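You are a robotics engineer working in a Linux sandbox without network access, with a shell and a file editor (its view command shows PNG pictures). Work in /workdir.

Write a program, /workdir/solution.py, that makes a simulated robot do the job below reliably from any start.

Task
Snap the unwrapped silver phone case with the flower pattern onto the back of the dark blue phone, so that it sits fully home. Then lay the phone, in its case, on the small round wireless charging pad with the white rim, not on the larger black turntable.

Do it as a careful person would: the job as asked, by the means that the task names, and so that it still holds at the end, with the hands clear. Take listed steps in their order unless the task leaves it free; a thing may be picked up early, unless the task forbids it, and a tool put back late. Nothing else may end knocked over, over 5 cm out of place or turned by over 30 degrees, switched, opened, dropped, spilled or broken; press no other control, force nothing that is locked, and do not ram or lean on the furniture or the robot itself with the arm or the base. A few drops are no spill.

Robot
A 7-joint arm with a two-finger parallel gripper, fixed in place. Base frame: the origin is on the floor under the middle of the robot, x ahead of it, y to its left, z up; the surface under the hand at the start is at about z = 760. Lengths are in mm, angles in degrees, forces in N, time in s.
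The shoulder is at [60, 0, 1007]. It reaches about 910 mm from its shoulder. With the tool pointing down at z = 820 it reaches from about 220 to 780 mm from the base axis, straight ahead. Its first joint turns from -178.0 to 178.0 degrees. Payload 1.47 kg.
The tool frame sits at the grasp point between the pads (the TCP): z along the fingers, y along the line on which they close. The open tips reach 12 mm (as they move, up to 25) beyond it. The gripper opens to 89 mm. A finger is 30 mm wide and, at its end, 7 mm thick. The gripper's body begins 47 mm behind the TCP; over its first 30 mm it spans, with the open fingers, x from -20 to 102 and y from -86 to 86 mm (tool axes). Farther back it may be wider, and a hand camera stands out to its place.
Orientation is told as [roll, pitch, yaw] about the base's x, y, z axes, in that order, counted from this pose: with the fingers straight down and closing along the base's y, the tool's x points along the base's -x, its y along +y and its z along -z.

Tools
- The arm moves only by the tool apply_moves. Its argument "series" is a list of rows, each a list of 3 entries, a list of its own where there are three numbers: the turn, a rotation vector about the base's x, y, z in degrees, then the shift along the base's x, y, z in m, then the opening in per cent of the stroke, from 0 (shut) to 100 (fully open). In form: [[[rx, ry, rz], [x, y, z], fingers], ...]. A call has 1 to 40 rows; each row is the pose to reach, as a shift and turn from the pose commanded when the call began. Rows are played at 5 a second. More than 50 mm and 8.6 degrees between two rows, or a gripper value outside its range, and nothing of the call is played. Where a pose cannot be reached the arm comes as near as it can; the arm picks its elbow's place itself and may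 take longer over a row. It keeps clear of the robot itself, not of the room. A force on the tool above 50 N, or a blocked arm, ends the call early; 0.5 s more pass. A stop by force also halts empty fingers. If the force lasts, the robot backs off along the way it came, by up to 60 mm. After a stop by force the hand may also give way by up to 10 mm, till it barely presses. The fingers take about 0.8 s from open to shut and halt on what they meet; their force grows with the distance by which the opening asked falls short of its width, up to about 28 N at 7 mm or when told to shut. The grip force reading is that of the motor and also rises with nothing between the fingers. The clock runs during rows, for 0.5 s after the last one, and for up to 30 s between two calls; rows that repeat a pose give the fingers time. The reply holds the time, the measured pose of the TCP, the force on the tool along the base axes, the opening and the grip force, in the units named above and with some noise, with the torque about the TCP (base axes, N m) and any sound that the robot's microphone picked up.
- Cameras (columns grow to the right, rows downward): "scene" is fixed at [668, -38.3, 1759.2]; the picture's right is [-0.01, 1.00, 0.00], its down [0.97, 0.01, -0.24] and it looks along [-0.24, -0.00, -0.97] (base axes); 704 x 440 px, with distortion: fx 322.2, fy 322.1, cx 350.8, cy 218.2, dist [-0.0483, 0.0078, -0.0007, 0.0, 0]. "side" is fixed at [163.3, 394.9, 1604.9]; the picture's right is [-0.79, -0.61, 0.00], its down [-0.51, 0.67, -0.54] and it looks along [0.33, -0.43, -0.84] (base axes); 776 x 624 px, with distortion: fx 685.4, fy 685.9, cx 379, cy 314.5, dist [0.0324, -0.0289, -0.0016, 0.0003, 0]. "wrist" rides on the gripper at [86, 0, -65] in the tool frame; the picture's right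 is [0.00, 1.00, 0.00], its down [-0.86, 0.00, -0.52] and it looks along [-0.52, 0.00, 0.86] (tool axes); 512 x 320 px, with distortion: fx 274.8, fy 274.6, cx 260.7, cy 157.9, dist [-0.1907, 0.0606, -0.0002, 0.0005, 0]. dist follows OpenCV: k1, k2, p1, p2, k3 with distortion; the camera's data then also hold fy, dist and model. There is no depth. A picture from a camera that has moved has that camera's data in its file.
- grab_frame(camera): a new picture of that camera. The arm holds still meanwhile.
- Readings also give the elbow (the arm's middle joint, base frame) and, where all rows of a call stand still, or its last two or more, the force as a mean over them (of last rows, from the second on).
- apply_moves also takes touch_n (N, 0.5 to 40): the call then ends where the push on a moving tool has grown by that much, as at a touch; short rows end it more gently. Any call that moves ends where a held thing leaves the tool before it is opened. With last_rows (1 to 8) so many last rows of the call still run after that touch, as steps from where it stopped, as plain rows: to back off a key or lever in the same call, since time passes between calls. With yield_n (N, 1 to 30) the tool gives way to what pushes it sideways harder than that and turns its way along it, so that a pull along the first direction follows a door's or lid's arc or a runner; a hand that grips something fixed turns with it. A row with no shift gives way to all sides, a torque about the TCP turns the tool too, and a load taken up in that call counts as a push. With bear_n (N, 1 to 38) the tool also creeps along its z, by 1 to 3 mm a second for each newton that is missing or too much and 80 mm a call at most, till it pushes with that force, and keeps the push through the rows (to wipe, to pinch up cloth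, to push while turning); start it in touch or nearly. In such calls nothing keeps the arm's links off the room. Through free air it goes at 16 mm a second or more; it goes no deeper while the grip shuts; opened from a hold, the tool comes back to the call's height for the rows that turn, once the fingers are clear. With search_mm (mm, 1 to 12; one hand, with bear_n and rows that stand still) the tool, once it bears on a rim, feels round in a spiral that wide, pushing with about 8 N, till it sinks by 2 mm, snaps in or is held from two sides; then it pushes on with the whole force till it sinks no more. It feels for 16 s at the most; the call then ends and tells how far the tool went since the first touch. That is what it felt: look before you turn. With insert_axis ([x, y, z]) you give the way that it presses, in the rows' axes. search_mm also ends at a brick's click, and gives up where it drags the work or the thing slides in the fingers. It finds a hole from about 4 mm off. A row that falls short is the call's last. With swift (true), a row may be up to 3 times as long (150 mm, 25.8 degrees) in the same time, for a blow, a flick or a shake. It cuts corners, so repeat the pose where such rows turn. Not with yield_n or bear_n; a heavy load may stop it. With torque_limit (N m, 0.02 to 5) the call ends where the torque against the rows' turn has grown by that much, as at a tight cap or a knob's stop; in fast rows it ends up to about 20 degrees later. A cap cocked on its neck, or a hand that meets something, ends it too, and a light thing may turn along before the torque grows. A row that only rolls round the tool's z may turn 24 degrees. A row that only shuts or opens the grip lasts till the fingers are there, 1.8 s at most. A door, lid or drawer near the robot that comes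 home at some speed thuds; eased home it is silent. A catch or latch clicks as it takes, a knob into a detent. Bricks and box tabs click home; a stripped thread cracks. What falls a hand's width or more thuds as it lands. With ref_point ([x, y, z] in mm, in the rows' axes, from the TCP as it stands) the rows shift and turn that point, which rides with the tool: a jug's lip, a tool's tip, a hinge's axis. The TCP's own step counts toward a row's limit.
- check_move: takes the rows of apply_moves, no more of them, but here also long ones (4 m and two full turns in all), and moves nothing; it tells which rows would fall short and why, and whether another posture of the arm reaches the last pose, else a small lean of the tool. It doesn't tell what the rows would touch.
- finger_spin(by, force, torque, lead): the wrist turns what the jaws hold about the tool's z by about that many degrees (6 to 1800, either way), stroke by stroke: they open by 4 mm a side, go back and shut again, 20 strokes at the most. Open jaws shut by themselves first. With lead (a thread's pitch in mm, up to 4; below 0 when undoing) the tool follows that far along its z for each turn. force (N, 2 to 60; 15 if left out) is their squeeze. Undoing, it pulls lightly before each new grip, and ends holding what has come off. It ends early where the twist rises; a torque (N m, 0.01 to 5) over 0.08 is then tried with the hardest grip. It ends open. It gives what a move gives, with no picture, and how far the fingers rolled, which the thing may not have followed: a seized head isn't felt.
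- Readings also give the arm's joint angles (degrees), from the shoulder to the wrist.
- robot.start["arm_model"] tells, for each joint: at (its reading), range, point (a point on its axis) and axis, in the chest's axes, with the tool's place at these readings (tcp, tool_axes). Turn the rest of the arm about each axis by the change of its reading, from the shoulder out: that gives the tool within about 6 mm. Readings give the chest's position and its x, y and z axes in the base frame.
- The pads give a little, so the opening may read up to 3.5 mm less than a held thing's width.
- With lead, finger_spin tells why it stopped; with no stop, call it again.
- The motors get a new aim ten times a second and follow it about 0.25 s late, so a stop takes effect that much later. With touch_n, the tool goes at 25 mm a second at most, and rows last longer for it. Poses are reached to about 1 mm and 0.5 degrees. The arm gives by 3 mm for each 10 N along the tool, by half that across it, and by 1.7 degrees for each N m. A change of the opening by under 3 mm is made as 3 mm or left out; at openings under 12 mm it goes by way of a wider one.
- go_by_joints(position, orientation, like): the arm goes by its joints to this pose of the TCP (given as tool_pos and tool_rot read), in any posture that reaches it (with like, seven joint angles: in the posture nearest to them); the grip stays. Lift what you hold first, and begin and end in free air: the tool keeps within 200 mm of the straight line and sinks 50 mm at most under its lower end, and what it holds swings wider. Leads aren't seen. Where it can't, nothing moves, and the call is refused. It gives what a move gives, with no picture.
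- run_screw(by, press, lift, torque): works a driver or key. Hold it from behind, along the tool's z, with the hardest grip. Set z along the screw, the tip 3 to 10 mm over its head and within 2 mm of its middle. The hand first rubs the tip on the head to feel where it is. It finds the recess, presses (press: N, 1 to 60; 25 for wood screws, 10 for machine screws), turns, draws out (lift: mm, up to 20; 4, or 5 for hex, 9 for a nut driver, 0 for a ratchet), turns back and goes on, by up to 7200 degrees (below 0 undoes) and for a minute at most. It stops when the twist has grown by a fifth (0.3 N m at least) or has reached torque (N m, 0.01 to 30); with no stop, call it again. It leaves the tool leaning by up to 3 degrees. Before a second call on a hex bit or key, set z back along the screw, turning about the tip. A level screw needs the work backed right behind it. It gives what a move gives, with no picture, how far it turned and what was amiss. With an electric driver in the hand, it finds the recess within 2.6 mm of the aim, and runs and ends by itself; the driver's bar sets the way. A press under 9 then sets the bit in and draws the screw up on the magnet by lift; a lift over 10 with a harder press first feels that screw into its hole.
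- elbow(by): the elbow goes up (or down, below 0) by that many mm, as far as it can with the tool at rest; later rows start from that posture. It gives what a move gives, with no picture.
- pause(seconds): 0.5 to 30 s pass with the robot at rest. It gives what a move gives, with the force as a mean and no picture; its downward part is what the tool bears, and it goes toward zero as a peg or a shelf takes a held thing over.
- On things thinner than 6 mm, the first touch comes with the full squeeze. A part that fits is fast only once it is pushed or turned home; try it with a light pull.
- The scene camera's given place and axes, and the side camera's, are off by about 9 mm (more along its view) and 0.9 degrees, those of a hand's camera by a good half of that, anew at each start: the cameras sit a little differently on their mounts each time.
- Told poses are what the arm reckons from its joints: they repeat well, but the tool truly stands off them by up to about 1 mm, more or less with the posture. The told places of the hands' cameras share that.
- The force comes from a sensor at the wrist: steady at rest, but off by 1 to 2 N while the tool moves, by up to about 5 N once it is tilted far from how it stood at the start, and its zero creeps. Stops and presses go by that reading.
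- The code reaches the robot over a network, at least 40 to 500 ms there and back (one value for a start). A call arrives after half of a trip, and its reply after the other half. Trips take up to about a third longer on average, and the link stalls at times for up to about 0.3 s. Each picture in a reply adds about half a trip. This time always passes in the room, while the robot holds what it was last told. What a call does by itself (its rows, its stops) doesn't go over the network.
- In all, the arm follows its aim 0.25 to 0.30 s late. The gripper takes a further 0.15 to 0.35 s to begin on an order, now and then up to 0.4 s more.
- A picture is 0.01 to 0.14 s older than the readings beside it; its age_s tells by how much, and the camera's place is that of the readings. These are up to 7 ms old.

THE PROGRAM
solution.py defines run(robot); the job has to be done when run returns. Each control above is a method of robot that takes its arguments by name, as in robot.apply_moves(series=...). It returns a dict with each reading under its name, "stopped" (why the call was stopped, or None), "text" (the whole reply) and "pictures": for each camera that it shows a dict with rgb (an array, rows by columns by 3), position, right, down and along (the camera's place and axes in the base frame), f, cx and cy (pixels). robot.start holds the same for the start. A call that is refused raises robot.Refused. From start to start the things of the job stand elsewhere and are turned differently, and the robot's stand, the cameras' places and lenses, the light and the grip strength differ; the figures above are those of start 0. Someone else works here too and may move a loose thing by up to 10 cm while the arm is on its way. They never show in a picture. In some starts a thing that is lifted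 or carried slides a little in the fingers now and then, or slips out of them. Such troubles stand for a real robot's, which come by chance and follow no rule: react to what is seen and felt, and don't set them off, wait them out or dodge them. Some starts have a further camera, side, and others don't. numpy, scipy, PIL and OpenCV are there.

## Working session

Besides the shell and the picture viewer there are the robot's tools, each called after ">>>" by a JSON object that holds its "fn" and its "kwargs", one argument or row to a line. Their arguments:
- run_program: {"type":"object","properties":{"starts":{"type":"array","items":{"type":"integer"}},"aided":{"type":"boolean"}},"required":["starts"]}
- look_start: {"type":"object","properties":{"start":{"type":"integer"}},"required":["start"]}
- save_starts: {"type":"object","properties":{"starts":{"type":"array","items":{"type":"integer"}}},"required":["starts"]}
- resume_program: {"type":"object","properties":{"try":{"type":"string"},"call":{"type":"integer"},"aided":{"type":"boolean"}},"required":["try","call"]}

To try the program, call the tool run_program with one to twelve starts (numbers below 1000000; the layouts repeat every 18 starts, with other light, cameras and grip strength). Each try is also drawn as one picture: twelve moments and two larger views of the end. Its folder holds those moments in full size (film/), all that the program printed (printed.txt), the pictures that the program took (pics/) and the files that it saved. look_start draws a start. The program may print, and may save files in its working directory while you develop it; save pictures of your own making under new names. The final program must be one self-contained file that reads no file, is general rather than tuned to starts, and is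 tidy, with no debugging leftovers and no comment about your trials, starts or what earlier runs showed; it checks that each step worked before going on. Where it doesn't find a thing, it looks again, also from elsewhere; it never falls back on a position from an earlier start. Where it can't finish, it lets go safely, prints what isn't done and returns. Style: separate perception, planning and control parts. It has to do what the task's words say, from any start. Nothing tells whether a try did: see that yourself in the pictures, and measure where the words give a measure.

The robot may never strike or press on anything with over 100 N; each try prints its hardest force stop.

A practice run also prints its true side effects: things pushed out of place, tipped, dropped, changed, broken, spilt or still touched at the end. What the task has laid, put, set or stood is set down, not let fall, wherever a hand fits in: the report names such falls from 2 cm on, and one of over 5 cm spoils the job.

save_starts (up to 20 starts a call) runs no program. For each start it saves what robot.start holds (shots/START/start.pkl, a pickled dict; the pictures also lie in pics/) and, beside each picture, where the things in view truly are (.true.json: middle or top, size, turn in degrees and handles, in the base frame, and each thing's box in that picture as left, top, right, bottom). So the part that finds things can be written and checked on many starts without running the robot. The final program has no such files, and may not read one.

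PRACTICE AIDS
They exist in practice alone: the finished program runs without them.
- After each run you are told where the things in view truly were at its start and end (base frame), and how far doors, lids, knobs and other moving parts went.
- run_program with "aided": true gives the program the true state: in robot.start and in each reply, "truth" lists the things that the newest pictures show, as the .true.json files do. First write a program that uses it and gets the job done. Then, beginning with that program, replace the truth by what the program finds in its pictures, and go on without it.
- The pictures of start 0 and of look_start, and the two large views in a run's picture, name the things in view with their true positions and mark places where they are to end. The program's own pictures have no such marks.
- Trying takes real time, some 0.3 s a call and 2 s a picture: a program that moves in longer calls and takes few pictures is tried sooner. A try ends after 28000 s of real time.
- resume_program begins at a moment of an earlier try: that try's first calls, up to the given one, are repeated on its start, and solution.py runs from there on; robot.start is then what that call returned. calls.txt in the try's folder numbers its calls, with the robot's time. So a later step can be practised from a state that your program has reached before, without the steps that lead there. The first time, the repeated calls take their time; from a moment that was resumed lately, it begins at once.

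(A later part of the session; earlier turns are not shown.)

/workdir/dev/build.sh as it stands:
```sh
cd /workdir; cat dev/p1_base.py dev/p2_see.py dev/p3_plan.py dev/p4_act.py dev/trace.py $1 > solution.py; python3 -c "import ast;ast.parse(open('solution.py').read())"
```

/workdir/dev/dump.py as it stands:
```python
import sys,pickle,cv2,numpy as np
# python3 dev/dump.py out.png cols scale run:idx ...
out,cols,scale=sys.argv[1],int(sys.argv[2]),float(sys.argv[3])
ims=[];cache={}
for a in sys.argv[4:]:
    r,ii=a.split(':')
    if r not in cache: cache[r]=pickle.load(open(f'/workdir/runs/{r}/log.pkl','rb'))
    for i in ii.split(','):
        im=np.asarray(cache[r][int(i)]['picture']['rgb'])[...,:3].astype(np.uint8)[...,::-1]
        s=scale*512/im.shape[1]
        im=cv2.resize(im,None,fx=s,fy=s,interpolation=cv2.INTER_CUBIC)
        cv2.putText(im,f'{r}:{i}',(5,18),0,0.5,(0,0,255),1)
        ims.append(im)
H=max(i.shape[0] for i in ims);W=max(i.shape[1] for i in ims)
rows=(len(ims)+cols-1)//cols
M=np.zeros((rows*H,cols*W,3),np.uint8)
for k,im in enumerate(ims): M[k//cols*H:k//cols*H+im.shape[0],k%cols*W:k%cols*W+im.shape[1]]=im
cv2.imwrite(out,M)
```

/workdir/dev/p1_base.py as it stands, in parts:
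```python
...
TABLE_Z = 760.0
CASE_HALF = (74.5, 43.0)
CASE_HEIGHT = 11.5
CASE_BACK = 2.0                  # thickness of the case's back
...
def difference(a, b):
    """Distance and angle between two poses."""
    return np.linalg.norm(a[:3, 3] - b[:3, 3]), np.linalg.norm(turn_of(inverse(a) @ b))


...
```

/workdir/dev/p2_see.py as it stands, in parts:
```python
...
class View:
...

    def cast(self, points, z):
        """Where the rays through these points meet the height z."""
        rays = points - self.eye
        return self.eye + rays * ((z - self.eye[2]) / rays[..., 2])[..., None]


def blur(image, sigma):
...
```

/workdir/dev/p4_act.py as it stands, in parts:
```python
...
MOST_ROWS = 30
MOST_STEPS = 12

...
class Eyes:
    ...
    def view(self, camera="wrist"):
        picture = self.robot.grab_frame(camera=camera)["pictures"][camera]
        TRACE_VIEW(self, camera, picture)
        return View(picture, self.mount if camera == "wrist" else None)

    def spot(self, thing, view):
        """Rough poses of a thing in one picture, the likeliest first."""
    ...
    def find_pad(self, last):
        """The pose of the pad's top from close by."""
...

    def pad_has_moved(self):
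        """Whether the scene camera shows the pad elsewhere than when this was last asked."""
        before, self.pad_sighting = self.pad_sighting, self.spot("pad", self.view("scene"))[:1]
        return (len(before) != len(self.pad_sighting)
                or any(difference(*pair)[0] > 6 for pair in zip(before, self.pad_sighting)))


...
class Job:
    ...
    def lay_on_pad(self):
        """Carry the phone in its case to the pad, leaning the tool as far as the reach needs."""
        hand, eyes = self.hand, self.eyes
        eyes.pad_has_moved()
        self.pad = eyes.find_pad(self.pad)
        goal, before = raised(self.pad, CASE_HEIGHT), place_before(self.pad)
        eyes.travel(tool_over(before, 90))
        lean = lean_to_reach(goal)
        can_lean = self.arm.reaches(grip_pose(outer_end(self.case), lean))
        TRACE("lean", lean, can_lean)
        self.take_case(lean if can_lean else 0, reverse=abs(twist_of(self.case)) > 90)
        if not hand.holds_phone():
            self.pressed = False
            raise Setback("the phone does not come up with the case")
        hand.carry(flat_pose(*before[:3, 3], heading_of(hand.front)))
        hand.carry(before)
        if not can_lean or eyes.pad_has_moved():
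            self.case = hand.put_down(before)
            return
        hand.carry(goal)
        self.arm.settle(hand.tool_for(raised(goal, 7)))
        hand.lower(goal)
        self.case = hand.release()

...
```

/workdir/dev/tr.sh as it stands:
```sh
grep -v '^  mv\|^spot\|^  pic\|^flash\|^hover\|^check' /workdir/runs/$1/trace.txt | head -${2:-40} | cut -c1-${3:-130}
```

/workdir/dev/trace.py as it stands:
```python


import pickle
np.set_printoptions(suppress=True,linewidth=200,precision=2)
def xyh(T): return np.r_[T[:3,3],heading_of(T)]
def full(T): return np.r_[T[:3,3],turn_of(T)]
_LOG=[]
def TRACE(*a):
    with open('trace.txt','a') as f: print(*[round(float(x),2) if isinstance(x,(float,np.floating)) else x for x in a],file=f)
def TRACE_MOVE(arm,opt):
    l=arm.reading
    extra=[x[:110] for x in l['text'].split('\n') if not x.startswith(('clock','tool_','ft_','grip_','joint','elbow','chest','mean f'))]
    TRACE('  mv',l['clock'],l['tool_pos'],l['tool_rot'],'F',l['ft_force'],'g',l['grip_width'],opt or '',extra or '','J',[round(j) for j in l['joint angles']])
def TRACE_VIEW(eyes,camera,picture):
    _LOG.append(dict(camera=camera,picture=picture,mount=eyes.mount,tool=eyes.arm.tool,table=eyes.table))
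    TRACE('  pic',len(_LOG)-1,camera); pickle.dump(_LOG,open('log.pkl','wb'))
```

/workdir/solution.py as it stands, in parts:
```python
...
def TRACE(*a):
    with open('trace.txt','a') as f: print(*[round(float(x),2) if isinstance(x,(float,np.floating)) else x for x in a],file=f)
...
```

```bash
cd /workdir && sed -i 's/^MOST_STEPS = 12/MOST_STEPS = 30/' dev/p4_act.py && cat > dev/final.py <<'EOF'
import re, ast
src = ""
for p in ("p1_base", "p2_see", "p3_plan", "p4_act"):
    src += open(f"/workdir/dev/{p}.py").read().rstrip("\n") + "\n\n\n"
lines = [l for l in src.rstrip("\n").split("\n") if not re.match(r"\s*TRACE(_MOVE|_VIEW)?\(", l)]
src = "\n".join(lines) + "\n"
assert "TRACE" not in src
tree = ast.parse(src)
open("/workdir/solution.py", "w").write(src)
print(len(lines), "lines; longest", max(map(len, lines)))
for i, l in enumerate(lines, 1):
    if len(l) > 100: print("long", i, len(l))
# names that are defined and never used
defined = set()
for n in ast.walk(tree):
    if isinstance(n, (ast.FunctionDef, ast.ClassDef)): defined.add(n.name)
    if isinstance(n, ast.Name) and isinstance(n.ctx, ast.Store): defined.add(n.id)
    if isinstance(n, ast.Attribute) and isinstance(n.ctx, ast.Store): defined.add(n.attr)
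    if isinstance(n, ast.arg): defined.add(n.arg)
used = {n.id for n in ast.walk(tree) if isinstance(n, ast.Name) and isinstance(n.ctx, ast.Load)}
used |= {n.attr for n in ast.walk(tree) if isinstance(n, ast.Attribute) and isinstance(n.ctx, ast.Load)}
print("unused:", sorted(defined - used))
for f in ast.walk(tree):
    if isinstance(f, ast.FunctionDef):
        st = {n.id for n in ast.walk(f) if isinstance(n, ast.Name) and isinstance(n.ctx, ast.Store)} | {a.arg for a in f.args.args}
        ld = {n.id for n in ast.walk(f) if isinstance(n, ast.Name) and isinstance(n.ctx, ast.Load)}
        if st - ld - {"_", "self"}: print("unused in", f.name, st - ld - {"_", "self"})
EOF
python3 dev/final.py && sh dev/build.sh && tail -5 solution.py
```

```text
1102 lines; longest 100
unused: ['CASE_HALF', '_', 'cast', 'run']
    extra=[x[:110] for x in l['text'].split('\n') if not x.startswith(('clock','tool_','ft_','grip_','joint','elbow','chest','mean f'))]
    TRACE('  mv',l['clock'],l['tool_pos'],l['tool_rot'],'F',l['ft_force'],'g',l['grip_width'],opt or '',extra or '','J',[round(j) for j in l['joint angles']])
def TRACE_VIEW(eyes,camera,picture):
    _LOG.append(dict(camera=camera,picture=picture,mount=eyes.mount,tool=eyes.arm.tool,table=eyes.table))
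    TRACE('  pic',len(_LOG)-1,camera); pickle.dump(_LOG,open('log.pkl','wb'))
```

```bash
cd /workdir && python3 - <<'EOF'
import re
p='dev/p1_base.py'; s=open(p).read()
s=s.replace("CASE_HALF = (74.5, 43.0)\n",""); open(p,'w').write(s)
p='dev/p2_see.py'; s=open(p).read()
s=s.replace('''
    def cast(self, points, z):
        """Where the rays through these points meet the height z."""
        rays = points - self.eye
        return self.eye + rays * ((z - self.eye[2]) / rays[..., 2])[..., None]
''',''); open(p,'w').write(s)
p='dev/p4_act.py'; s=open(p).read()
s=s.replace('''        eyes.pad_has_moved()
        self.pad = eyes.find_pad(self.pad)''','''        eyes.note_pad()
        self.pad = eyes.find_pad(self.pad)''')
s=s.replace('''    def pad_has_moved(self):
        """Whether the scene camera shows the pad elsewhere than when this was last asked."""
        before, self.pad_sighting = self.pad_sighting, self.spot("pad", self.view("scene"))[:1]
        return (len(before) != len(self.pad_sighting)
                or any(difference(*pair)[0] > 6 for pair in zip(before, self.pad_sighting)))
''','''    def note_pad(self):
        """Note where the scene camera shows the pad."""
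        self.pad_sighting = self.spot("pad", self.view("scene"))[:1]

    def pad_has_moved(self):
        """Whether the scene camera shows the pad elsewhere than where it was last noted."""
        before = self.pad_sighting
        self.note_pad()
        return (len(before) != len(self.pad_sighting)
                or any(difference(*pair)[0] > 6 for pair in zip(before, self.pad_sighting)))
''')
open(p,'w').write(s)
EOF
python3 dev/final.py; sh dev/build.sh
```

```text
1101 lines; longest 100
unused: ['_', 'run']
```

>>> {"fn": "run_program", "kwargs": {
  "starts": [14,15,16,100,110,117]
}}

```text
start 14: the program ran to its end; ended at 264 s after 194 calls; force stops 0; side effects: none; picture: runs/019_start14/film.png
truly, at the start (base frame, mm): phone middle [331.0, 248.0, 765.0], turned 49.0 degrees; charging pad top [800.0, 130.0, 769.0], turned -90.0 degrees; spray pump middle [525.0, -285.0, 891.0], slid to -0.0 (shut 0.0, open 6.0); microfibre cloth middle [544.0, -102.0, 761.0], its own corners [[468.0, -36.0, 761.0], [479.0, -174.0, 761.0], [616.0, -167.0, 761.0], [605.0, -30.0, 761.0]], 100% lying open; screen cleaner spray middle [525.0, -285.0, 819.0], turned -90.0 degrees; printer 7 key middle [666.0, -208.0, 813.0], slid to -0.0 (shut 0.0, open 2.0); silver flower phone case middle [370.0, 100.0, 766.0], turned -90.0 degrees; printer 8 key middle [666.0, -236.0, 813.0], slid to -0.0 (shut 0.0, open 2.0); turntable power key middle [682.0, -45.0, 776.0], slid to -0.0 (shut 0.0, open 2.0); printer 4 key middle [691.0, -208.0, 813.0], slid to -0.0 (shut 0.0, open 2.0); printer 9 key middle [666.0, -264.0, 813.0], slid to -0.0 (shut 0.0, open 2.0); printer 5 key middle [691.0, -236.0, 813.0], slid to -0.0 (shut 0.0, open 2.0);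 printer 1 key middle [716.0, -208.0, 813.0], slid to -0.0 (shut 0.0, open 2.0); printer print key middle [666.0, -292.0, 813.0], slid to -0.0 (shut 0.0, open 2.0); printer 6 key middle [691.0, -264.0, 813.0], slid to -0.0 (shut 0.0, open 2.0); printer 2 key middle [716.0, -236.0, 813.0], slid to -0.0 (shut 0.0, open 2.0)
truly, at the end (base frame, mm): phone middle [800.0, 131.0, 774.0], turned 99.0 degrees; charging pad top [800.0, 130.0, 769.0], turned -90.0 degrees; silver flower phone case middle [800.0, 131.0, 775.0], turned 99.0 degrees; wireless charging pad middle [800.0, 130.0, 764.0], turned -90.0 degrees; wireless charging pad plug middle [954.0, 130.0, 880.0], turned -90.0 degrees; turntable platter middle [760.0, -45.0, 796.0], turned to -0.0 degrees (shut 0.0, open 360.0); wireless charging pad cord middle [916.0, 132.0, 786.0]; display turntable middle [760.0, -45.0, 775.0], turned -90.0 degrees; display turntable plug middle [954.0, -45.0, 880.0], turned -90.0 degrees; display turntable cord middle [911.0, -42.0, 785.0]; clear argyle phone case middle [875.0, 409.0, 766.0], turned -88.0 degrees; empty case bag middle [869.0, 407.0, 760.0]; microfibre cloth middle [544.0, -102.0, 761.0], its own corners [[468.0, -36.0, 761.0], [479.0, -174.0, 761.0], [616.0, -167.0, 761.0], [605.0, -30.0, 761.0]], 100% lying open; printer 1 key middle [716.0, -208.0, 813.0], slid to -0.0 (shut 0.0, open 2.0); printer 4 key middle [691.0, -208.0, 813.0], slid to -0.0 (shut 0.0, open 2.0); red flower phone case middle [716.0, 458.0, 767.0], turned -84.0 degrees
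truly, parts that move: spray pump slides from 0 (shut) to 6 (open) mm: -0 at the start, -0 to -0 on the way, -0 at the end; printer 7 key slides from 0 (shut) to 2 (open) mm: -0 at the start, -0 to -0 on the way, -0 at the end; printer 8 key slides from 0 (shut) to 2 (open) mm: -0 at the start, -0 to -0 on the way, -0 at the end; turntable power key slides from 0 (shut) to 2 (open) mm: -0 at the start, -0 to -0 on the way, -0 at the end; printer 4 key slides from 0 (shut) to 2 (open) mm: -0 at the start, -0 to -0 on the way, -0 at the end; printer 9 key slides from 0 (shut) to 2 (open) mm: -0 at the start, -0 to -0 on the way, -0 at the end; printer 5 key slides from 0 (shut) to 2 (open) mm: -0 at the start, -0 to -0 on the way, -0 at the end; printer 1 key slides from 0 (shut) to 2 (open) mm: -0 at the start, -0 to -0 on the way, -0 at the end
Setback: stopped in row 18: the held thing left the tool; the commanded pose is now the measured one.
Setback: there is no free place for the case.
Setback: stopped in row 10: the held thing left the tool; the commanded pose is now the measured one.
Setback: stopped in row 9: the held thing left the tool; the commanded pose is now the measured one.
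Done: the case is snapped on and the phone lies on the charging pad.

start 15: the program ran to its end; ended at 158 s after 87 calls; force stops 0; side effects: none; picture: runs/019_start15/film.png
truly, at the start (base frame, mm): phone middle [553.0, 253.0, 765.0], turned -165.0 degrees; charging pad top [800.0, 80.0, 769.0], turned -90.0 degrees; silver flower phone case middle [370.0, 50.0, 766.0], turned -90.0 degrees; microfibre cloth middle [544.0, -152.0, 761.0], its own corners [[468.0, -86.0, 761.0], [479.0, -224.0, 761.0], [616.0, -217.0, 761.0], [605.0, -80.0, 761.0]], 100% lying open; turntable power key middle [682.0, -95.0, 776.0], slid to -0.0 (shut 0.0, open 2.0); spray pump middle [525.0, -335.0, 891.0], slid to -0.0 (shut 0.0, open 6.0); turntable platter middle [760.0, -95.0, 796.0], turned to -0.0 degrees (shut 0.0, open 360.0); printer 7 key middle [666.0, -258.0, 813.0], slid to -0.0 (shut 0.0, open 2.0); display turntable middle [760.0, -95.0, 775.0], turned -90.0 degrees; screen cleaner spray middle [525.0, -335.0, 819.0], turned -90.0 degrees; printer 4 key middle [691.0, -258.0, 813.0], slid to -0.0 (shut 0.0, open 2.0); printer 8 key middle [666.0, -286.0, 813.0], slid to -0.0 (shut 0.0, open 2.0); printer 1 key middle [716.0, -258.0, 813.0], slid to -0.0 (shut 0.0, open 2.0); wireless charging pad middle [800.0, 80.0, 764.0], turned -90.0 degrees; printer 5 key middle [691.0, -286.0, 813.0], slid to -0.0 (shut 0.0, open 2.0); printer 9 key middle [666.0, -314.0, 813.0], slid to -0.0 (shut 0.0, open 2.0)
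truly, at the end (base frame, mm): phone middle [800.0, 80.0, 774.0], turned 96.0 degrees; charging pad top [800.0, 80.0, 769.0], turned -90.0 degrees; silver flower phone case middle [800.0, 80.0, 775.0], turned 96.0 degrees; wireless charging pad middle [800.0, 80.0, 764.0], turned -90.0 degrees; wireless charging pad plug middle [954.0, 80.0, 880.0], turned -90.0 degrees; turntable platter middle [760.0, -95.0, 796.0], turned to -0.0 degrees (shut 0.0, open 360.0); wireless charging pad cord middle [916.0, 82.0, 786.0]; display turntable middle [760.0, -95.0, 775.0], turned -90.0 degrees; display turntable plug middle [954.0, -95.0, 880.0], turned -90.0 degrees; display turntable cord middle [911.0, -92.0, 785.0]; clear argyle phone case middle [875.0, 359.0, 766.0], turned -88.0 degrees; empty case bag middle [869.0, 357.0, 760.0]; microfibre cloth middle [544.0, -152.0, 761.0], its own corners [[468.0, -86.0, 761.0], [479.0, -224.0, 761.0], [616.0, -217.0, 761.0], [605.0, -80.0, 761.0]], 100% lying open; printer 1 key middle [716.0, -258.0, 813.0], slid to -0.0 (shut 0.0, open 2.0); printer 4 key middle [691.0, -258.0, 813.0], slid to -0.0 (shut 0.0, open 2.0); red flower phone case middle [716.0, 408.0, 767.0], turned -84.0 degrees
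truly, parts that move: turntable power key slides from 0 (shut) to 2 (open) mm: -0 at the start, -0 to -0 on the way, -0 at the end; spray pump slides from 0 (shut) to 6 (open) mm: -0 at the start, -0 to -0 on the way, -0 at the end; turntable platter turns from 0 (shut) to 360 (open) degrees: -0 at the start, -0 to -0 on the way, -0 at the end; printer 7 key slides from 0 (shut) to 2 (open) mm: -0 at the start, -0 to -0 on the way, -0 at the end; printer 4 key slides from 0 (shut) to 2 (open) mm: -0 at the start, -0 to -0 on the way, -0 at the end; printer 8 key slides from 0 (shut) to 2 (open) mm: -0 at the start, -0 to -0 on the way, -0 at the end; printer 1 key slides from 0 (shut) to 2 (open) mm: -0 at the start, -0 to -0 on the way, -0 at the end; printer 5 key slides from 0 (shut) to 2 (open) mm: -0 at the start, -0 to -0 on the way, -0 at the end
Done: the case is snapped on and the phone lies on the charging pad.

start 16: the program ran to its end; ended at 143 s after 104 calls; force stops 0; side effects: none; picture: runs/019_start16/film.png
truly, at the start (base frame, mm): phone middle [422.0, 315.0, 765.0], turned -87.0 degrees; charging pad top [800.0, 80.0, 769.0], turned -90.0 degrees; spray pump middle [525.0, -335.0, 891.0], slid to -0.0 (shut 0.0, open 6.0); screen cleaner spray middle [525.0, -335.0, 819.0], turned -90.0 degrees; microfibre cloth middle [544.0, -152.0, 761.0], its own corners [[468.0, -86.0, 761.0], [479.0, -224.0, 761.0], [616.0, -217.0, 761.0], [605.0, -80.0, 761.0]], 100% lying open; printer 7 key middle [666.0, -258.0, 813.0], slid to -0.0 (shut 0.0, open 2.0); printer 8 key middle [666.0, -286.0, 813.0], slid to -0.0 (shut 0.0, open 2.0); printer 9 key middle [666.0, -314.0, 813.0], slid to -0.0 (shut 0.0, open 2.0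); printer 4 key middle [691.0, -258.0, 813.0], slid to -0.0 (shut 0.0, open 2.0); printer print key middle [666.0, -342.0, 813.0], slid to -0.0 (shut 0.0, open 2.0); printer 5 key middle [691.0, -286.0, 813.0], slid to -0.0 (shut 0.0, open 2.0); silver flower phone case middle [370.0, 50.0, 766.0], turned -90.0 degrees; printer 6 key middle [691.0, -314.0, 813.0], slid to -0.0 (shut 0.0, open 2.0); printer 1 key middle [716.0, -258.0, 813.0], slid to -0.0 (shut 0.0, open 2.0); printer 0 key middle [691.0, -342.0, 813.0], slid to -0.0 (shut 0.0, open 2.0); printer 2 key middle [716.0, -286.0, 813.0], slid to -0.0 (shut 0.0, open 2.0)
truly, at the end (base frame, mm): phone middle [800.0, 81.0, 774.0], turned -84.0 degrees; charging pad top [800.0, 80.0, 769.0], turned -90.0 degrees; silver flower phone case middle [800.0, 81.0, 775.0], turned -84.0 degrees; wireless charging pad middle [800.0, 80.0, 764.0], turned -90.0 degrees; wireless charging pad plug middle [954.0, 80.0, 880.0], turned -90.0 degrees; wireless charging pad cord middle [916.0, 82.0, 786.0]; turntable platter middle [760.0, -95.0, 796.0], turned to -0.0 degrees (shut 0.0, open 360.0); display turntable middle [760.0, -95.0, 775.0], turned -90.0 degrees; display turntable cord middle [911.0, -92.0, 785.0]; clear argyle phone case middle [875.0, 359.0, 766.0], turned -88.0 degrees; empty case bag middle [869.0, 357.0, 760.0]; microfibre cloth middle [544.0, -152.0, 761.0], its own corners [[468.0, -86.0, 761.0], [479.0, -224.0, 761.0], [616.0, -217.0, 761.0], [605.0, -80.0, 761.0]], 100% lying open; printer 1 key middle [716.0, -258.0, 813.0], slid to -0.0 (shut 0.0, open 2.0); printer 4 key middle [691.0, -258.0, 813.0], slid to -0.0 (shut 0.0, open 2.0); red flower phone case middle [716.0, 408.0, 767.0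], turned -84.0 degrees; red flower case bag middle [713.0, 407.0, 767.0]
truly, parts that move: spray pump slides from 0 (shut) to 6 (open) mm: -0 at the start, -0 to -0 on the way, -0 at the end; printer 7 key slides from 0 (shut) to 2 (open) mm: -0 at the start, -0 to -0 on the way, -0 at the end; printer 8 key slides from 0 (shut) to 2 (open) mm: -0 at the start, -0 to -0 on the way, -0 at the end; printer 9 key slides from 0 (shut) to 2 (open) mm: -0 at the start, -0 to -0 on the way, -0 at the end; printer 4 key slides from 0 (shut) to 2 (open) mm: -0 at the start, -0 to -0 on the way, -0 at the end; printer print key slides from 0 (shut) to 2 (open) mm: -0 at the start, -0 to -0 on the way, -0 at the end; printer 5 key slides from 0 (shut) to 2 (open) mm: -0 at the start, -0 to -0 on the way, -0 at the end; printer 6 key slides from 0 (shut) to 2 (open) mm: -0 at the start, -0 to -0 on the way, -0 at the end
Setback: stopped in row 3: the held thing left the tool; the commanded pose is now the measured one.
Done: the case is snapped on and the phone lies on the charging pad.

start 100: the program ran to its end; ended at 223 s after 125 calls; force stops 0; side effects: none; picture: runs/019_start100/film.png
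truly, at the start (base frame, mm): phone middle [437.0, 328.0, 765.0], turned -123.0 degrees; charging pad top [800.0, 80.0, 769.0], turned -90.0 degrees; spray pump middle [525.0, -335.0, 891.0], slid to -0.0 (shut 0.0, open 6.0); microfibre cloth middle [544.0, -152.0, 761.0], its own corners [[468.0, -86.0, 761.0], [479.0, -224.0, 761.0], [616.0, -217.0, 761.0], [605.0, -80.0, 761.0]], 100% lying open; screen cleaner spray middle [525.0, -335.0, 819.0], turned -90.0 degrees; printer 7 key middle [666.0, -258.0, 813.0], slid to -0.0 (shut 0.0, open 2.0); printer 8 key middle [666.0, -286.0, 813.0], slid to -0.0 (shut 0.0, open 2.0); printer 4 key middle [691.0, -258.0, 813.0], slid to -0.0 (shut 0.0, open 2.0); turntable power key middle [682.0, -95.0, 776.0], slid to -0.0 (shut 0.0, open 2.0); printer 9 key middle [666.0, -314.0, 813.0], slid to -0.0 (shut 0.0, open 2.0); printer 5 key middle [691.0, -286.0, 813.0], slid to -0.0 (shut 0.0, open 2.0); printer 1 key middle [716.0, -258.0, 813.0], slid to -0.0 (shut 0.0, open 2.0); printer 6 key middle [691.0, -314.0, 813.0], slid to -0.0 (shut 0.0, open 2.0); printer print key middle [666.0, -342.0, 813.0], slid to -0.0 (shut 0.0, open 2.0); printer 2 key middle [716.0, -286.0, 813.0], slid to -0.0 (shut 0.0, open 2.0); printer 0 key middle [691.0, -342.0, 813.0], slid to -0.0 (shut 0.0, open 2.0)
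truly, at the end (base frame, mm): phone middle [802.0, 80.0, 774.0], turned -84.0 degrees; charging pad top [800.0, 80.0, 769.0], turned -90.0 degrees; silver flower phone case middle [802.0, 80.0, 775.0], turned -84.0 degrees; wireless charging pad middle [800.0, 80.0, 764.0], turned -90.0 degrees; wireless charging pad plug middle [954.0, 80.0, 880.0], turned -90.0 degrees; wireless charging pad cord middle [916.0, 82.0, 786.0]; turntable platter middle [760.0, -95.0, 796.0], turned to -0.0 degrees (shut 0.0, open 360.0); display turntable middle [760.0, -95.0, 775.0], turned -90.0 degrees; display turntable plug middle [954.0, -95.0, 880.0], turned -90.0 degrees; display turntable cord middle [911.0, -92.0, 785.0]; clear argyle phone case middle [875.0, 359.0, 766.0], turned -88.0 degrees; empty case bag middle [869.0, 357.0, 760.0]; microfibre cloth middle [544.0, -152.0, 761.0], its own corners [[468.0, -86.0, 761.0], [479.0, -224.0, 761.0], [616.0, -217.0, 761.0], [605.0, -80.0, 761.0]], 100% lying open; printer 1 key middle [716.0, -258.0, 813.0], slid to -0.0 (shut 0.0, open 2.0); printer 4 key middle [691.0, -258.0, 813.0], slid to -0.0 (shut 0.0, open 2.0); red flower phone case middle [716.0, 408.0, 767.0], turned -84.0 degrees
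truly, parts that move: spray pump slides from 0 (shut) to 6 (open) mm: -0 at the start, -0 to -0 on the way, -0 at the end; printer 7 key slides from 0 (shut) to 2 (open) mm: -0 at the start, -0 to -0 on the way, -0 at the end; printer 8 key slides from 0 (shut) to 2 (open) mm: -0 at the start, -0 to -0 on the way, -0 at the end; printer 4 key slides from 0 (shut) to 2 (open) mm: -0 at the start, -0 to -0 on the way, -0 at the end; turntable power key slides from 0 (shut) to 2 (open) mm: -0 at the start, -0 to -0 on the way, -0 at the end; printer 9 key slides from 0 (shut) to 2 (open) mm: -0 at the start, -0 to -0 on the way, -0 at the end; printer 5 key slides from 0 (shut) to 2 (open) mm: -0 at the start, -0 to -0 on the way, -0 at the end; printer 1 key slides from 0 (shut) to 2 (open) mm: -0 at the start, -0 to -0 on the way, -0 at the end
Setback: the case is not in the fingers.
Setback: stopped in row 6: the held thing left the tool; the commanded pose is now the measured one.
Done: the case is snapped on and the phone lies on the charging pad.

start 110: the program ran to its end; ended at 130 s after 88 calls; force stops 0; side effects: none; picture: runs/019_start110/film.png
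truly, at the start (base frame, mm): phone middle [620.0, 64.0, 765.0], turned 29.0 degrees; charging pad top [850.0, 80.0, 769.0], turned -90.0 degrees; spray pump middle [575.0, -335.0, 891.0], slid to -0.0 (shut 0.0, open 6.0); screen cleaner spray middle [575.0, -335.0, 819.0], turned -90.0 degrees; microfibre cloth middle [594.0, -152.0, 761.0], its own corners [[518.0, -86.0, 761.0], [529.0, -224.0, 761.0], [666.0, -217.0, 761.0], [655.0, -80.0, 761.0]], 100% lying open; printer 8 key middle [716.0, -286.0, 813.0], slid to -0.0 (shut 0.0, open 2.0); printer 7 key middle [716.0, -258.0, 813.0], slid to -0.0 (shut 0.0, open 2.0); printer 9 key middle [716.0, -314.0, 813.0], slid to -0.0 (shut 0.0, open 2.0); printer print key middle [716.0, -342.0, 813.0], slid to -0.0 (shut 0.0, open 2.0); printer 5 key middle [741.0, -286.0, 813.0], slid to -0.0 (shut 0.0, open 2.0); printer 4 key middle [741.0, -258.0, 813.0], slid to -0.0 (shut 0.0, open 2.0); printer 6 key middle [741.0, -314.0, 813.0], slid to -0.0 (shut 0.0, open 2.0); printer 0 key middle [741.0, -342.0, 813.0], slid to -0.0 (shut 0.0, open 2.0); printer 2 key middle [766.0, -286.0, 813.0], slid to -0.0 (shut 0.0, open 2.0); printer 1 key middle [766.0, -258.0, 813.0], slid to -0.0 (shut 0.0, open 2.0); printer 3 key middle [766.0, -314.0, 813.0], slid to -0.0 (shut 0.0, open 2.0)
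truly, at the end (base frame, mm): phone middle [850.0, 80.0, 774.0], turned 96.0 degrees; charging pad top [850.0, 80.0, 769.0], turned -90.0 degrees; silver flower phone case middle [850.0, 80.0, 775.0], turned 96.0 degrees; wireless charging pad middle [850.0, 80.0, 764.0], turned -90.0 degrees; turntable platter middle [810.0, -95.0, 796.0], turned to -0.0 degrees (shut 0.0, open 360.0); wireless charging pad plug middle [1004.0, 80.0, 880.0], turned -90.0 degrees; wireless charging pad cord middle [966.0, 82.0, 786.0]; display turntable middle [810.0, -95.0, 775.0], turned -90.0 degrees; display turntable plug middle [1004.0, -95.0, 880.0], turned -90.0 degrees; display turntable cord middle [961.0, -92.0, 785.0]; microfibre cloth middle [594.0, -152.0, 761.0], its own corners [[518.0, -86.0, 761.0], [529.0, -224.0, 761.0], [666.0, -217.0, 761.0], [655.0, -80.0, 761.0]], 100% lying open; clear argyle phone case middle [925.0, 359.0, 766.0], turned -88.0 degrees; empty case bag middle [919.0, 357.0, 760.0]; printer 1 key middle [766.0, -258.0, 813.0], slid to -0.0 (shut 0.0, open 2.0); printer 4 key middle [741.0, -258.0, 813.0], slid to -0.0 (shut 0.0, open 2.0); printer 7 key middle [716.0, -258.0, 813.0], slid to -0.0 (shut 0.0, open 2.0)
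truly, parts that move: spray pump slides from 0 (shut) to 6 (open) mm: -0 at the start, -0 to -0 on the way, -0 at the end; printer 8 key slides from 0 (shut) to 2 (open) mm: -0 at the start, -0 to -0 on the way, -0 at the end; printer 7 key slides from 0 (shut) to 2 (open) mm: -0 at the start, -0 to -0 on the way, -0 at the end; printer 9 key slides from 0 (shut) to 2 (open) mm: -0 at the start, -0 to -0 on the way, -0 at the end; printer print key slides from 0 (shut) to 2 (open) mm: -0 at the start, -0 to -0 on the way, -0 at the end; printer 5 key slides from 0 (shut) to 2 (open) mm: -0 at the start, -0 to -0 on the way, -0 at the end; printer 4 key slides from 0 (shut) to 2 (open) mm: -0 at the start, -0 to -0 on the way, -0 at the end; printer 6 key slides from 0 (shut) to 2 (open) mm: -0 at the start, -0 to -0 on the way, -0 at the end
Done: the case is snapped on and the phone lies on the charging pad.

start 117: the program ran to its end; ended at 189 s after 110 calls; force stops 0; side effects: none; picture: runs/019_start117/film.png
truly, at the start (base frame, mm): phone middle [379.0, 343.0, 765.0], turned 63.0 degrees; charging pad top [800.0, 130.0, 769.0], turned -90.0 degrees; spray pump middle [525.0, -285.0, 891.0], slid to -0.0 (shut 0.0, open 6.0); screen cleaner spray middle [525.0, -285.0, 819.0], turned -90.0 degrees; microfibre cloth middle [544.0, -102.0, 761.0], its own corners [[468.0, -36.0, 761.0], [479.0, -174.0, 761.0], [616.0, -167.0, 761.0], [605.0, -30.0, 761.0]], 100% lying open; printer 7 key middle [666.0, -208.0, 813.0], slid to -0.0 (shut 0.0, open 2.0); printer 8 key middle [666.0, -236.0, 813.0], slid to -0.0 (shut 0.0, open 2.0); printer 9 key middle [666.0, -264.0, 813.0], slid to -0.0 (shut 0.0, open 2.0); printer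 4 key middle [691.0, -208.0, 813.0], slid to -0.0 (shut 0.0, open 2.0); printer 5 key middle [691.0, -236.0, 813.0], slid to -0.0 (shut 0.0, open 2.0); printer print key middle [666.0, -292.0, 813.0], slid to -0.0 (shut 0.0, open 2.0); printer 6 key middle [691.0, -264.0, 813.0], slid to -0.0 (shut 0.0, open 2.0); printer 1 key middle [716.0, -208.0, 813.0], slid to -0.0 (shut 0.0, open 2.0); printer 2 key middle [716.0, -236.0, 813.0], slid to -0.0 (shut 0.0, open 2.0); printer 0 key middle [691.0, -292.0, 813.0], slid to -0.0 (shut 0.0, open 2.0); printer 3 key middle [716.0, -264.0, 813.0], slid to -0.0 (shut 0.0, open 2.0)
truly, at the end (base frame, mm): phone middle [800.0, 129.0, 774.0], turned 99.0 degrees; charging pad top [800.0, 130.0, 769.0], turned -90.0 degrees; silver flower phone case middle [800.0, 129.0, 775.0], turned 99.0 degrees; wireless charging pad middle [800.0, 130.0, 764.0], turned -90.0 degrees; wireless charging pad plug middle [954.0, 130.0, 880.0], turned -90.0 degrees; turntable platter middle [760.0, -45.0, 796.0], turned to -0.0 degrees (shut 0.0, open 360.0); wireless charging pad cord middle [916.0, 132.0, 786.0]; display turntable middle [760.0, -45.0, 775.0], turned -90.0 degrees; turntable power key middle [682.0, -45.0, 776.0], slid to -0.0 (shut 0.0, open 2.0); display turntable plug middle [954.0, -45.0, 880.0], turned -90.0 degrees; display turntable cord middle [911.0, -42.0, 785.0]; clear argyle phone case middle [875.0, 409.0, 766.0], turned -88.0 degrees; microfibre cloth middle [544.0, -102.0, 761.0], its own corners [[468.0, -36.0, 761.0], [479.0, -174.0, 761.0], [616.0, -167.0, 761.0], [605.0, -30.0, 761.0]], 100% lying open; empty case bag middle [869.0, 407.0, 760.0]; printer 1 key middle [716.0, -208.0, 813.0], slid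 to -0.0 (shut 0.0, open 2.0); printer 4 key middle [691.0, -208.0, 813.0], slid to -0.0 (shut 0.0, open 2.0)
truly, parts that move: spray pump slides from 0 (shut) to 6 (open) mm: -0 at the start, -0 to -0 on the way, -0 at the end; printer 7 key slides from 0 (shut) to 2 (open) mm: -0 at the start, -0 to -0 on the way, -0 at the end; printer 8 key slides from 0 (shut) to 2 (open) mm: -0 at the start, -0 to -0 on the way, -0 at the end; printer 9 key slides from 0 (shut) to 2 (open) mm: -0 at the start, -0 to -0 on the way, -0 at the end; printer 4 key slides from 0 (shut) to 2 (open) mm: -0 at the start, -0 to -0 on the way, -0 at the end; printer 5 key slides from 0 (shut) to 2 (open) mm: -0 at the start, -0 to -0 on the way, -0 at the end; printer print key slides from 0 (shut) to 2 (open) mm: -0 at the start, -0 to -0 on the way, -0 at the end; printer 6 key slides from 0 (shut) to 2 (open) mm: -0 at the start, -0 to -0 on the way, -0 at the end
Setback: stopped in row 6: the held thing left the tool; the commanded pose is now the measured one.
Done: the case is snapped on and the phone lies on the charging pad.
```

```bash
cd /workdir && sh dev/tr.sh 019_start14 80 130
```

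```text
mount [ 0.92  2.1  -9.53  0.25 -0.2   0.04] [369.81 100.03 771.85   1.15] 0.19
case [369.89  99.74 771.82   0.28   0.16   1.  ]
phone 0.68 [331.33 247.86 769.35 140.25] 1.0 True
load [0.0, 0.0, 0.1] [0.0, 0.01, 0.0]
down [ 0.06  0.58  0.15  0.1  -0.2  -0.05]
held [-0.16 -1.06 -0.37  0.32  0.25  0.44] 24 85.5
case [305.37 219.93 778.72  -2.6   -5.7  139.96]
load [-0.1, 0.2, 0.0] [-0.02, -0.01, 0.01]
down [-0.17  0.55  0.3  -0.21  0.1  -0.2 ]
held [ 0.39  0.73 -0.59  0.14  0.06 -0.08] 22 86.0
held [-0.01  0.03 -0.1  -0.06 -0.03  0.14] 23 86.0
lowered 11.46
held [-0.17  0.49  0.12 -0.12  0.38  0.05] 23 86.0
held [ 0.09 -0.41 -0.09 -0.08  0.15  0.11] 24 86.0
lowered 11.4
held [-0.05  0.07  0.42 -0.21  0.31 -0.09] 24 86.0
held [0.21 0.04 0.07 0.06 0.02 0.07] 22 86.0
lowered 12.4
held [-0.13 -0.05 -0.41 -0.21  0.52  0.03] 22 86.0
held [-0.06  0.05 -0.07 -0.01 -0.01 -0.12] 23 86.0
lowered 11.11
held [ 0.17  0.11  0.37 -0.16  0.43  0.12] 23 86.0
lowered 11.89
case [ 489.29  207.82  778.8     0.18    8.17 -178.13]
load [-0.2, -0.2, 0.0] [0.03, -0.02, 0.01]
down [ 0.19 -0.14  0.17 -0.19 -0.23  0.02]
held [ 0.73  0.35 -0.86  0.07 -0.3   0.13] 20 86.0
case [ 399.96   77.51  778.59    0.24    8.57 -177.16]
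load [-0.2, 0.0, 0.0] [0.01, -0.02, 0.0]
down [ 0.52 -0.63 -0.2   0.44 -0.02 -0.34]
held [ 0.17 -0.49 -0.71 -0.08 -0.24  0.24] 21 86.0
held [-0.36  0.34 -0.44 -0.16 -0.16  0.02] 22 86.0
lowered 11.2
held [ 0.46 -0.   -0.06 -0.05  0.31  0.08] 23 86.0
held [-0.01 -0.17  0.12 -0.1   0.01 -0.06] 24 86.0
lowered 9.56
held [-0.02 -0.21  0.15  0.09 -0.17  0.09] 24 86.0
case [ 447.21  133.94  772.33    0.05    0.54 -178.13]
phone 0.47 [ 369.31  220.47  769.35 -175.62] 0.99 True
load [0.0, -0.1, 0.4] [0.02, 0.0, 0.0]
load [-0.3, 0.0, 0.2] [0.01, -0.04, 0.01]
down [ 0.22 -0.32 -1.5  -0.3   0.   -0.07]
held [-0.15 -0.43  0.81  0.26 -0.07  0.82] 25 85.5
held [-0.19 -0.35 -0.13 -0.04  0.1   0.02] 25 85.5
lowered 0.23
case [ 369.19  219.19  773.3     0.05    0.63 -175.97]
pressed 1
case [ 370.98  220.61  772.45    0.23    0.64 -175.93]
pad 0.4 [799.02 131.56 769.35   0.  ]
lean 12 True
load [-0.1, 0.3, 0.0] [-0.03, -0.03, -0.01]
load [0.2, 0.4, -0.1] [-0.05, 0.03, -0.01]
down [ 0.14  0.33  0.11 -0.26 -0.1   0.27]
held [ 0.1   0.41 -0.24  0.16 -0.06 -0.16] 21 85.5
load [0.2, 0.4, -2.2] [-0.05, 0.02, -0.01]
held [ 0.33  1.09 -0.32  0.26 -0.09 -0.06] 22 85.5
held [-0.1  -1.07 -0.18  0.01 -0.02  0.07] 21 85.5
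held [ 0.06  0.51 -0.1  -0.14 -0.11  0.03] 23 85.5
lowered -0.26
case [ 799.3   131.73  780.68   -0.14   -0.09 -169.87]
```

View /workdir/runs/019_start14/film.png

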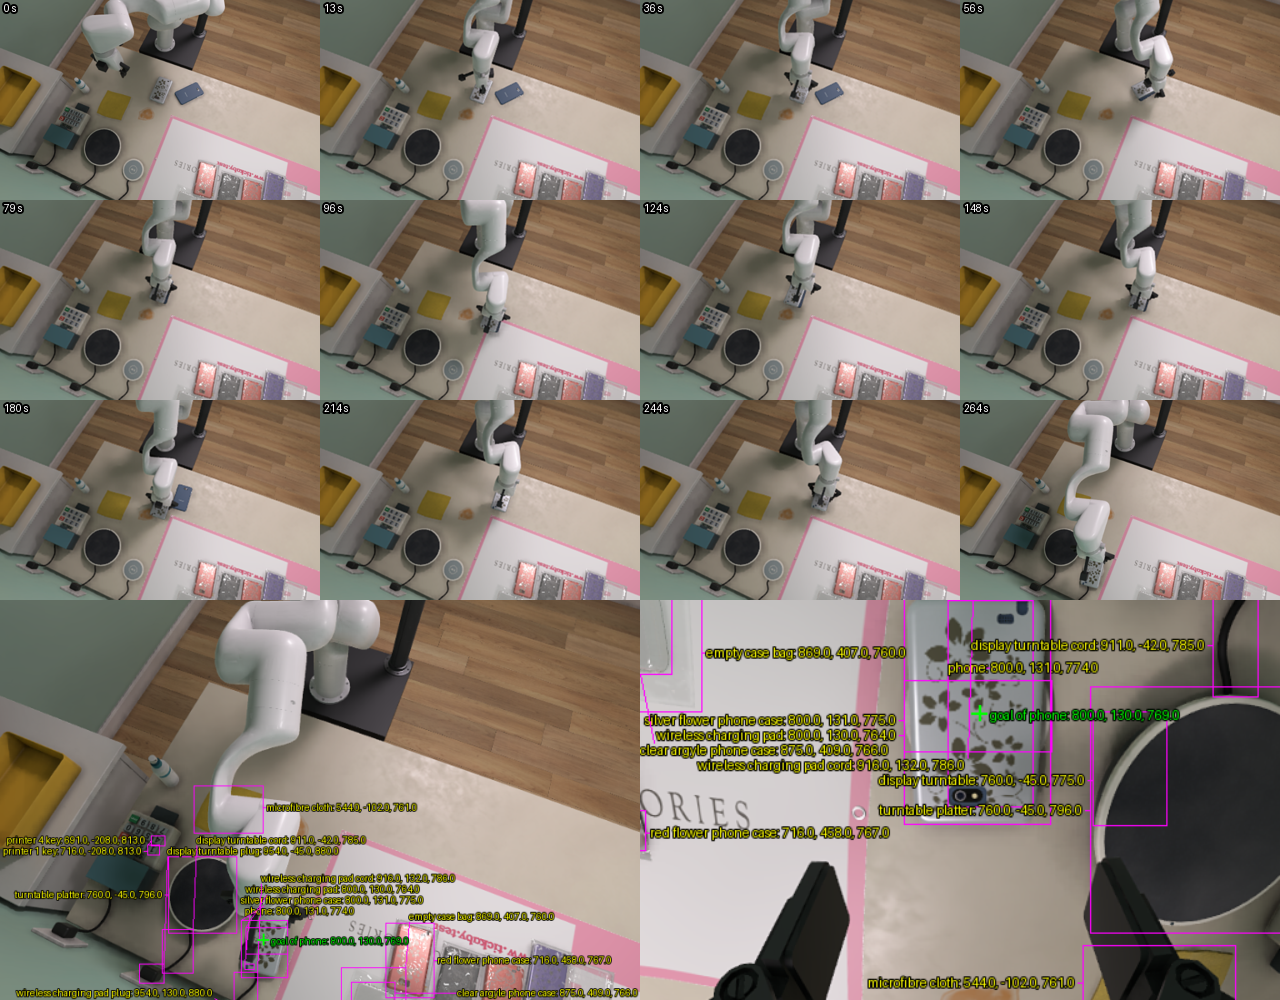

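```bash
cd /workdir && grep -n 'pic\|^case\|^lowered\|^load\|left the' runs/019_start14/trace.txt | cut -c1-100 | sed -n 8,70p
```

```text
16:  pic 7 wrist
19:  pic 8 wrist
20:case [369.89  99.74 771.82   0.28   0.16   1.  ]
22:  pic 9 scene
25:  pic 10 wrist
31:load [0.0, 0.0, 0.1] [0.0, 0.01, 0.0]
32:  pic 11 wrist
38:  pic 12 wrist
40:  mv 50.6 [325.2, 256.1, 796.7] [0.1, -0.2, -40.1] F [0.1, 1.8, 6.4] g 60.5  ['stopped in row 18:
45:  pic 13 wrist
47:  pic 14 wrist
48:case [305.37 219.93 778.72  -2.6   -5.7  139.96]
52:load [-0.1, 0.2, 0.0] [-0.02, -0.01, 0.01]
53:  pic 15 wrist
59:  pic 16 wrist
62:  pic 17 wrist
65:lowered 11.46
67:  pic 18 wrist
70:  pic 19 wrist
73:lowered 11.4
75:  pic 20 wrist
78:  pic 21 wrist
81:lowered 12.4
83:  pic 22 wrist
86:  pic 23 wrist
89:lowered 11.11
91:  pic 24 wrist
94:lowered 11.89
99:  pic 25 wrist
100:case [ 489.29  207.82  778.8     0.18    8.17 -178.13]
105:load [-0.2, -0.2, 0.0] [0.03, -0.02, 0.01]
106:  pic 26 wrist
112:  pic 27 wrist
114:  mv 117.1 [394.4, 120.6, 798.2] [-0.9, 0.8, -178.2] F [-1.2, -0.4, 11.6] g 60.0  ['stopped in r
119:  pic 28 wrist
121:  pic 29 wrist
122:case [ 399.96   77.51  778.59    0.24    8.57 -177.16]
129:load [-0.2, 0.0, 0.0] [0.01, -0.02, 0.0]
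130:  pic 30 wrist
136:  pic 31 wrist
139:  pic 32 wrist
142:lowered 11.2
144:  pic 33 wrist
147:  pic 34 wrist
150:lowered 9.56
152:  pic 35 wrist
154:  mv 151.1 [465.9, 121.4, 793.1] [0.0, 0.0, -178.6] F [-0.6, 0.3, 0.0] g 74.0  ['stopped in row 
159:  pic 36 wrist
161:  pic 37 wrist
162:case [ 447.21  133.94  772.33    0.05    0.54 -178.13]
165:  pic 38 wrist
169:load [0.0, -0.1, 0.4] [0.02, 0.0, 0.0]
170:  pic 39 wrist
174:load [-0.3, 0.0, 0.2] [0.01, -0.04, 0.01]
175:  pic 40 wrist
181:  pic 41 wrist
184:  pic 42 wrist
191:lowered 0.23
196:  pic 43 wrist
197:case [ 369.19  219.19  773.3     0.05    0.63 -175.97]
210:  pic 44 wrist
211:case [ 370.98  220.61  772.45    0.23    0.64 -175.93]
213:  pic 45 scene
```

```bash
cd /workdir && python3 dev/dump.py dev/a14.png 3 0.9 019_start14:14,15,16,17,25,27,29,32,35 && sed -n 38,64p runs/019_start14/trace.txt | cut -c1-170
```

```text
  pic 12 wrist
held [-0.16 -1.06 -0.37  0.32  0.25  0.44] 24 85.5
  mv 50.6 [325.2, 256.1, 796.7] [0.1, -0.2, -40.1] F [0.1, 1.8, 6.4] g 60.5  ['stopped in row 18: the held thing left the tool; the commanded pose is now the measured one
  mv 54.3 [326.7, 257.9, 799.9] [0.0, -0.7, -40.5] F [0.0, 0.3, -0.1] g 88.8   J [56, 0, -11, 149, -1, 31, -94]
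  mv 55.6 [323.7, 254.0, 813.8] [0.2, 0.1, -40.3] F [-0.1, 0.1, -0.1] g 88.8   J [55, -3, -11, 150, -1, 33, -95]
  mv 56.5 [323.9, 253.8, 824.9] [0.2, 0.1, -40.2] F [-0.2, 0.3, 0.0] g 88.8   J [55, -5, -11, 149, -2, 36, -95]
  mv 57.3 [325.8, 256.4, 853.9] [0.0, 0.1, -39.7] F [0.2, 0.2, 0.1] g 88.8   J [55, -9, -11, 147, -2, 42, -94]
  pic 13 wrist
  mv 60.8 [305.8, 218.8, 837.5] [-0.1, 0.1, -39.8] F [0.1, 0.1, 0.1] g 88.8   J [53, -14, -12, 156, -4, 39, -95]
  pic 14 wrist
case [305.37 219.93 778.72  -2.6   -5.7  139.96]
flash [ 1.6 -0.2  0. ] -0.01
  mv 66.6 [305.1, 220.1, 837.4] [-4.7, 0.0, 140.2] F [0.0, 0.1, 0.0] g 88.8   J [29, -18, 14, 160, 9, 33, 75]
  mv 67.9 [303.7, 218.6, 802.3] [-4.8, 0.6, 139.8] F [0.0, 0.2, 0.1] g 88.8   J [28, -11, 15, 162, 7, 24, 77]
load [-0.1, 0.2, 0.0] [-0.02, -0.01, 0.01]
  pic 15 wrist
hover [304.99 219.74 778.58  -2.88  -6.85 139.88] 0.44 0.92
  mv 71.6 [304.3, 219.2, 781.6] [-5.5, 0.4, 140.2] F [0.0, 0.3, 0.0] g 88.8 {'touch_n': 5}  J [28, -6, 16, 162, 6, 18, 77]
down [-0.17  0.55  0.3  -0.21  0.1  -0.2 ]
  mv 73.5 [304.7, 219.6, 782.4] [-5.7, 0.3, 140.3] F [-0.5, -0.3, 2.9] g 86.0   J [28, -6, 15, 162, 7, 18, 76]
  mv 74.6 [304.9, 219.2, 790.5] [-5.6, 0.3, 140.3] F [0.0, 0.1, -2.1] g 86.0   J [28, -8, 15, 162, 8, 20, 76]
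  pic 16 wrist
held [ 0.39  0.73 -0.59  0.14  0.06 -0.08] 22 86.0
  mv 77.6 [369.9, 98.6, 792.6] [0.0, 0.1, -178.5] F [-0.4, 0.1, -1.3] g 86.0   J [21, -7, -3, 158, -1, 28, 17]
  pic 17 wrist
held [-0.01  0.03 -0.1  -0.06 -0.03  0.14] 23 86.0
  mv 79.4 [368.9, 98.9, 787.1] [0.0, 0.1, -178.5] F [-0.3, 0.3, 0.2] g 86.0 {'touch_n': 4} ['stopped in row 4: the force on the tool changed by as much as was asked; the 
```

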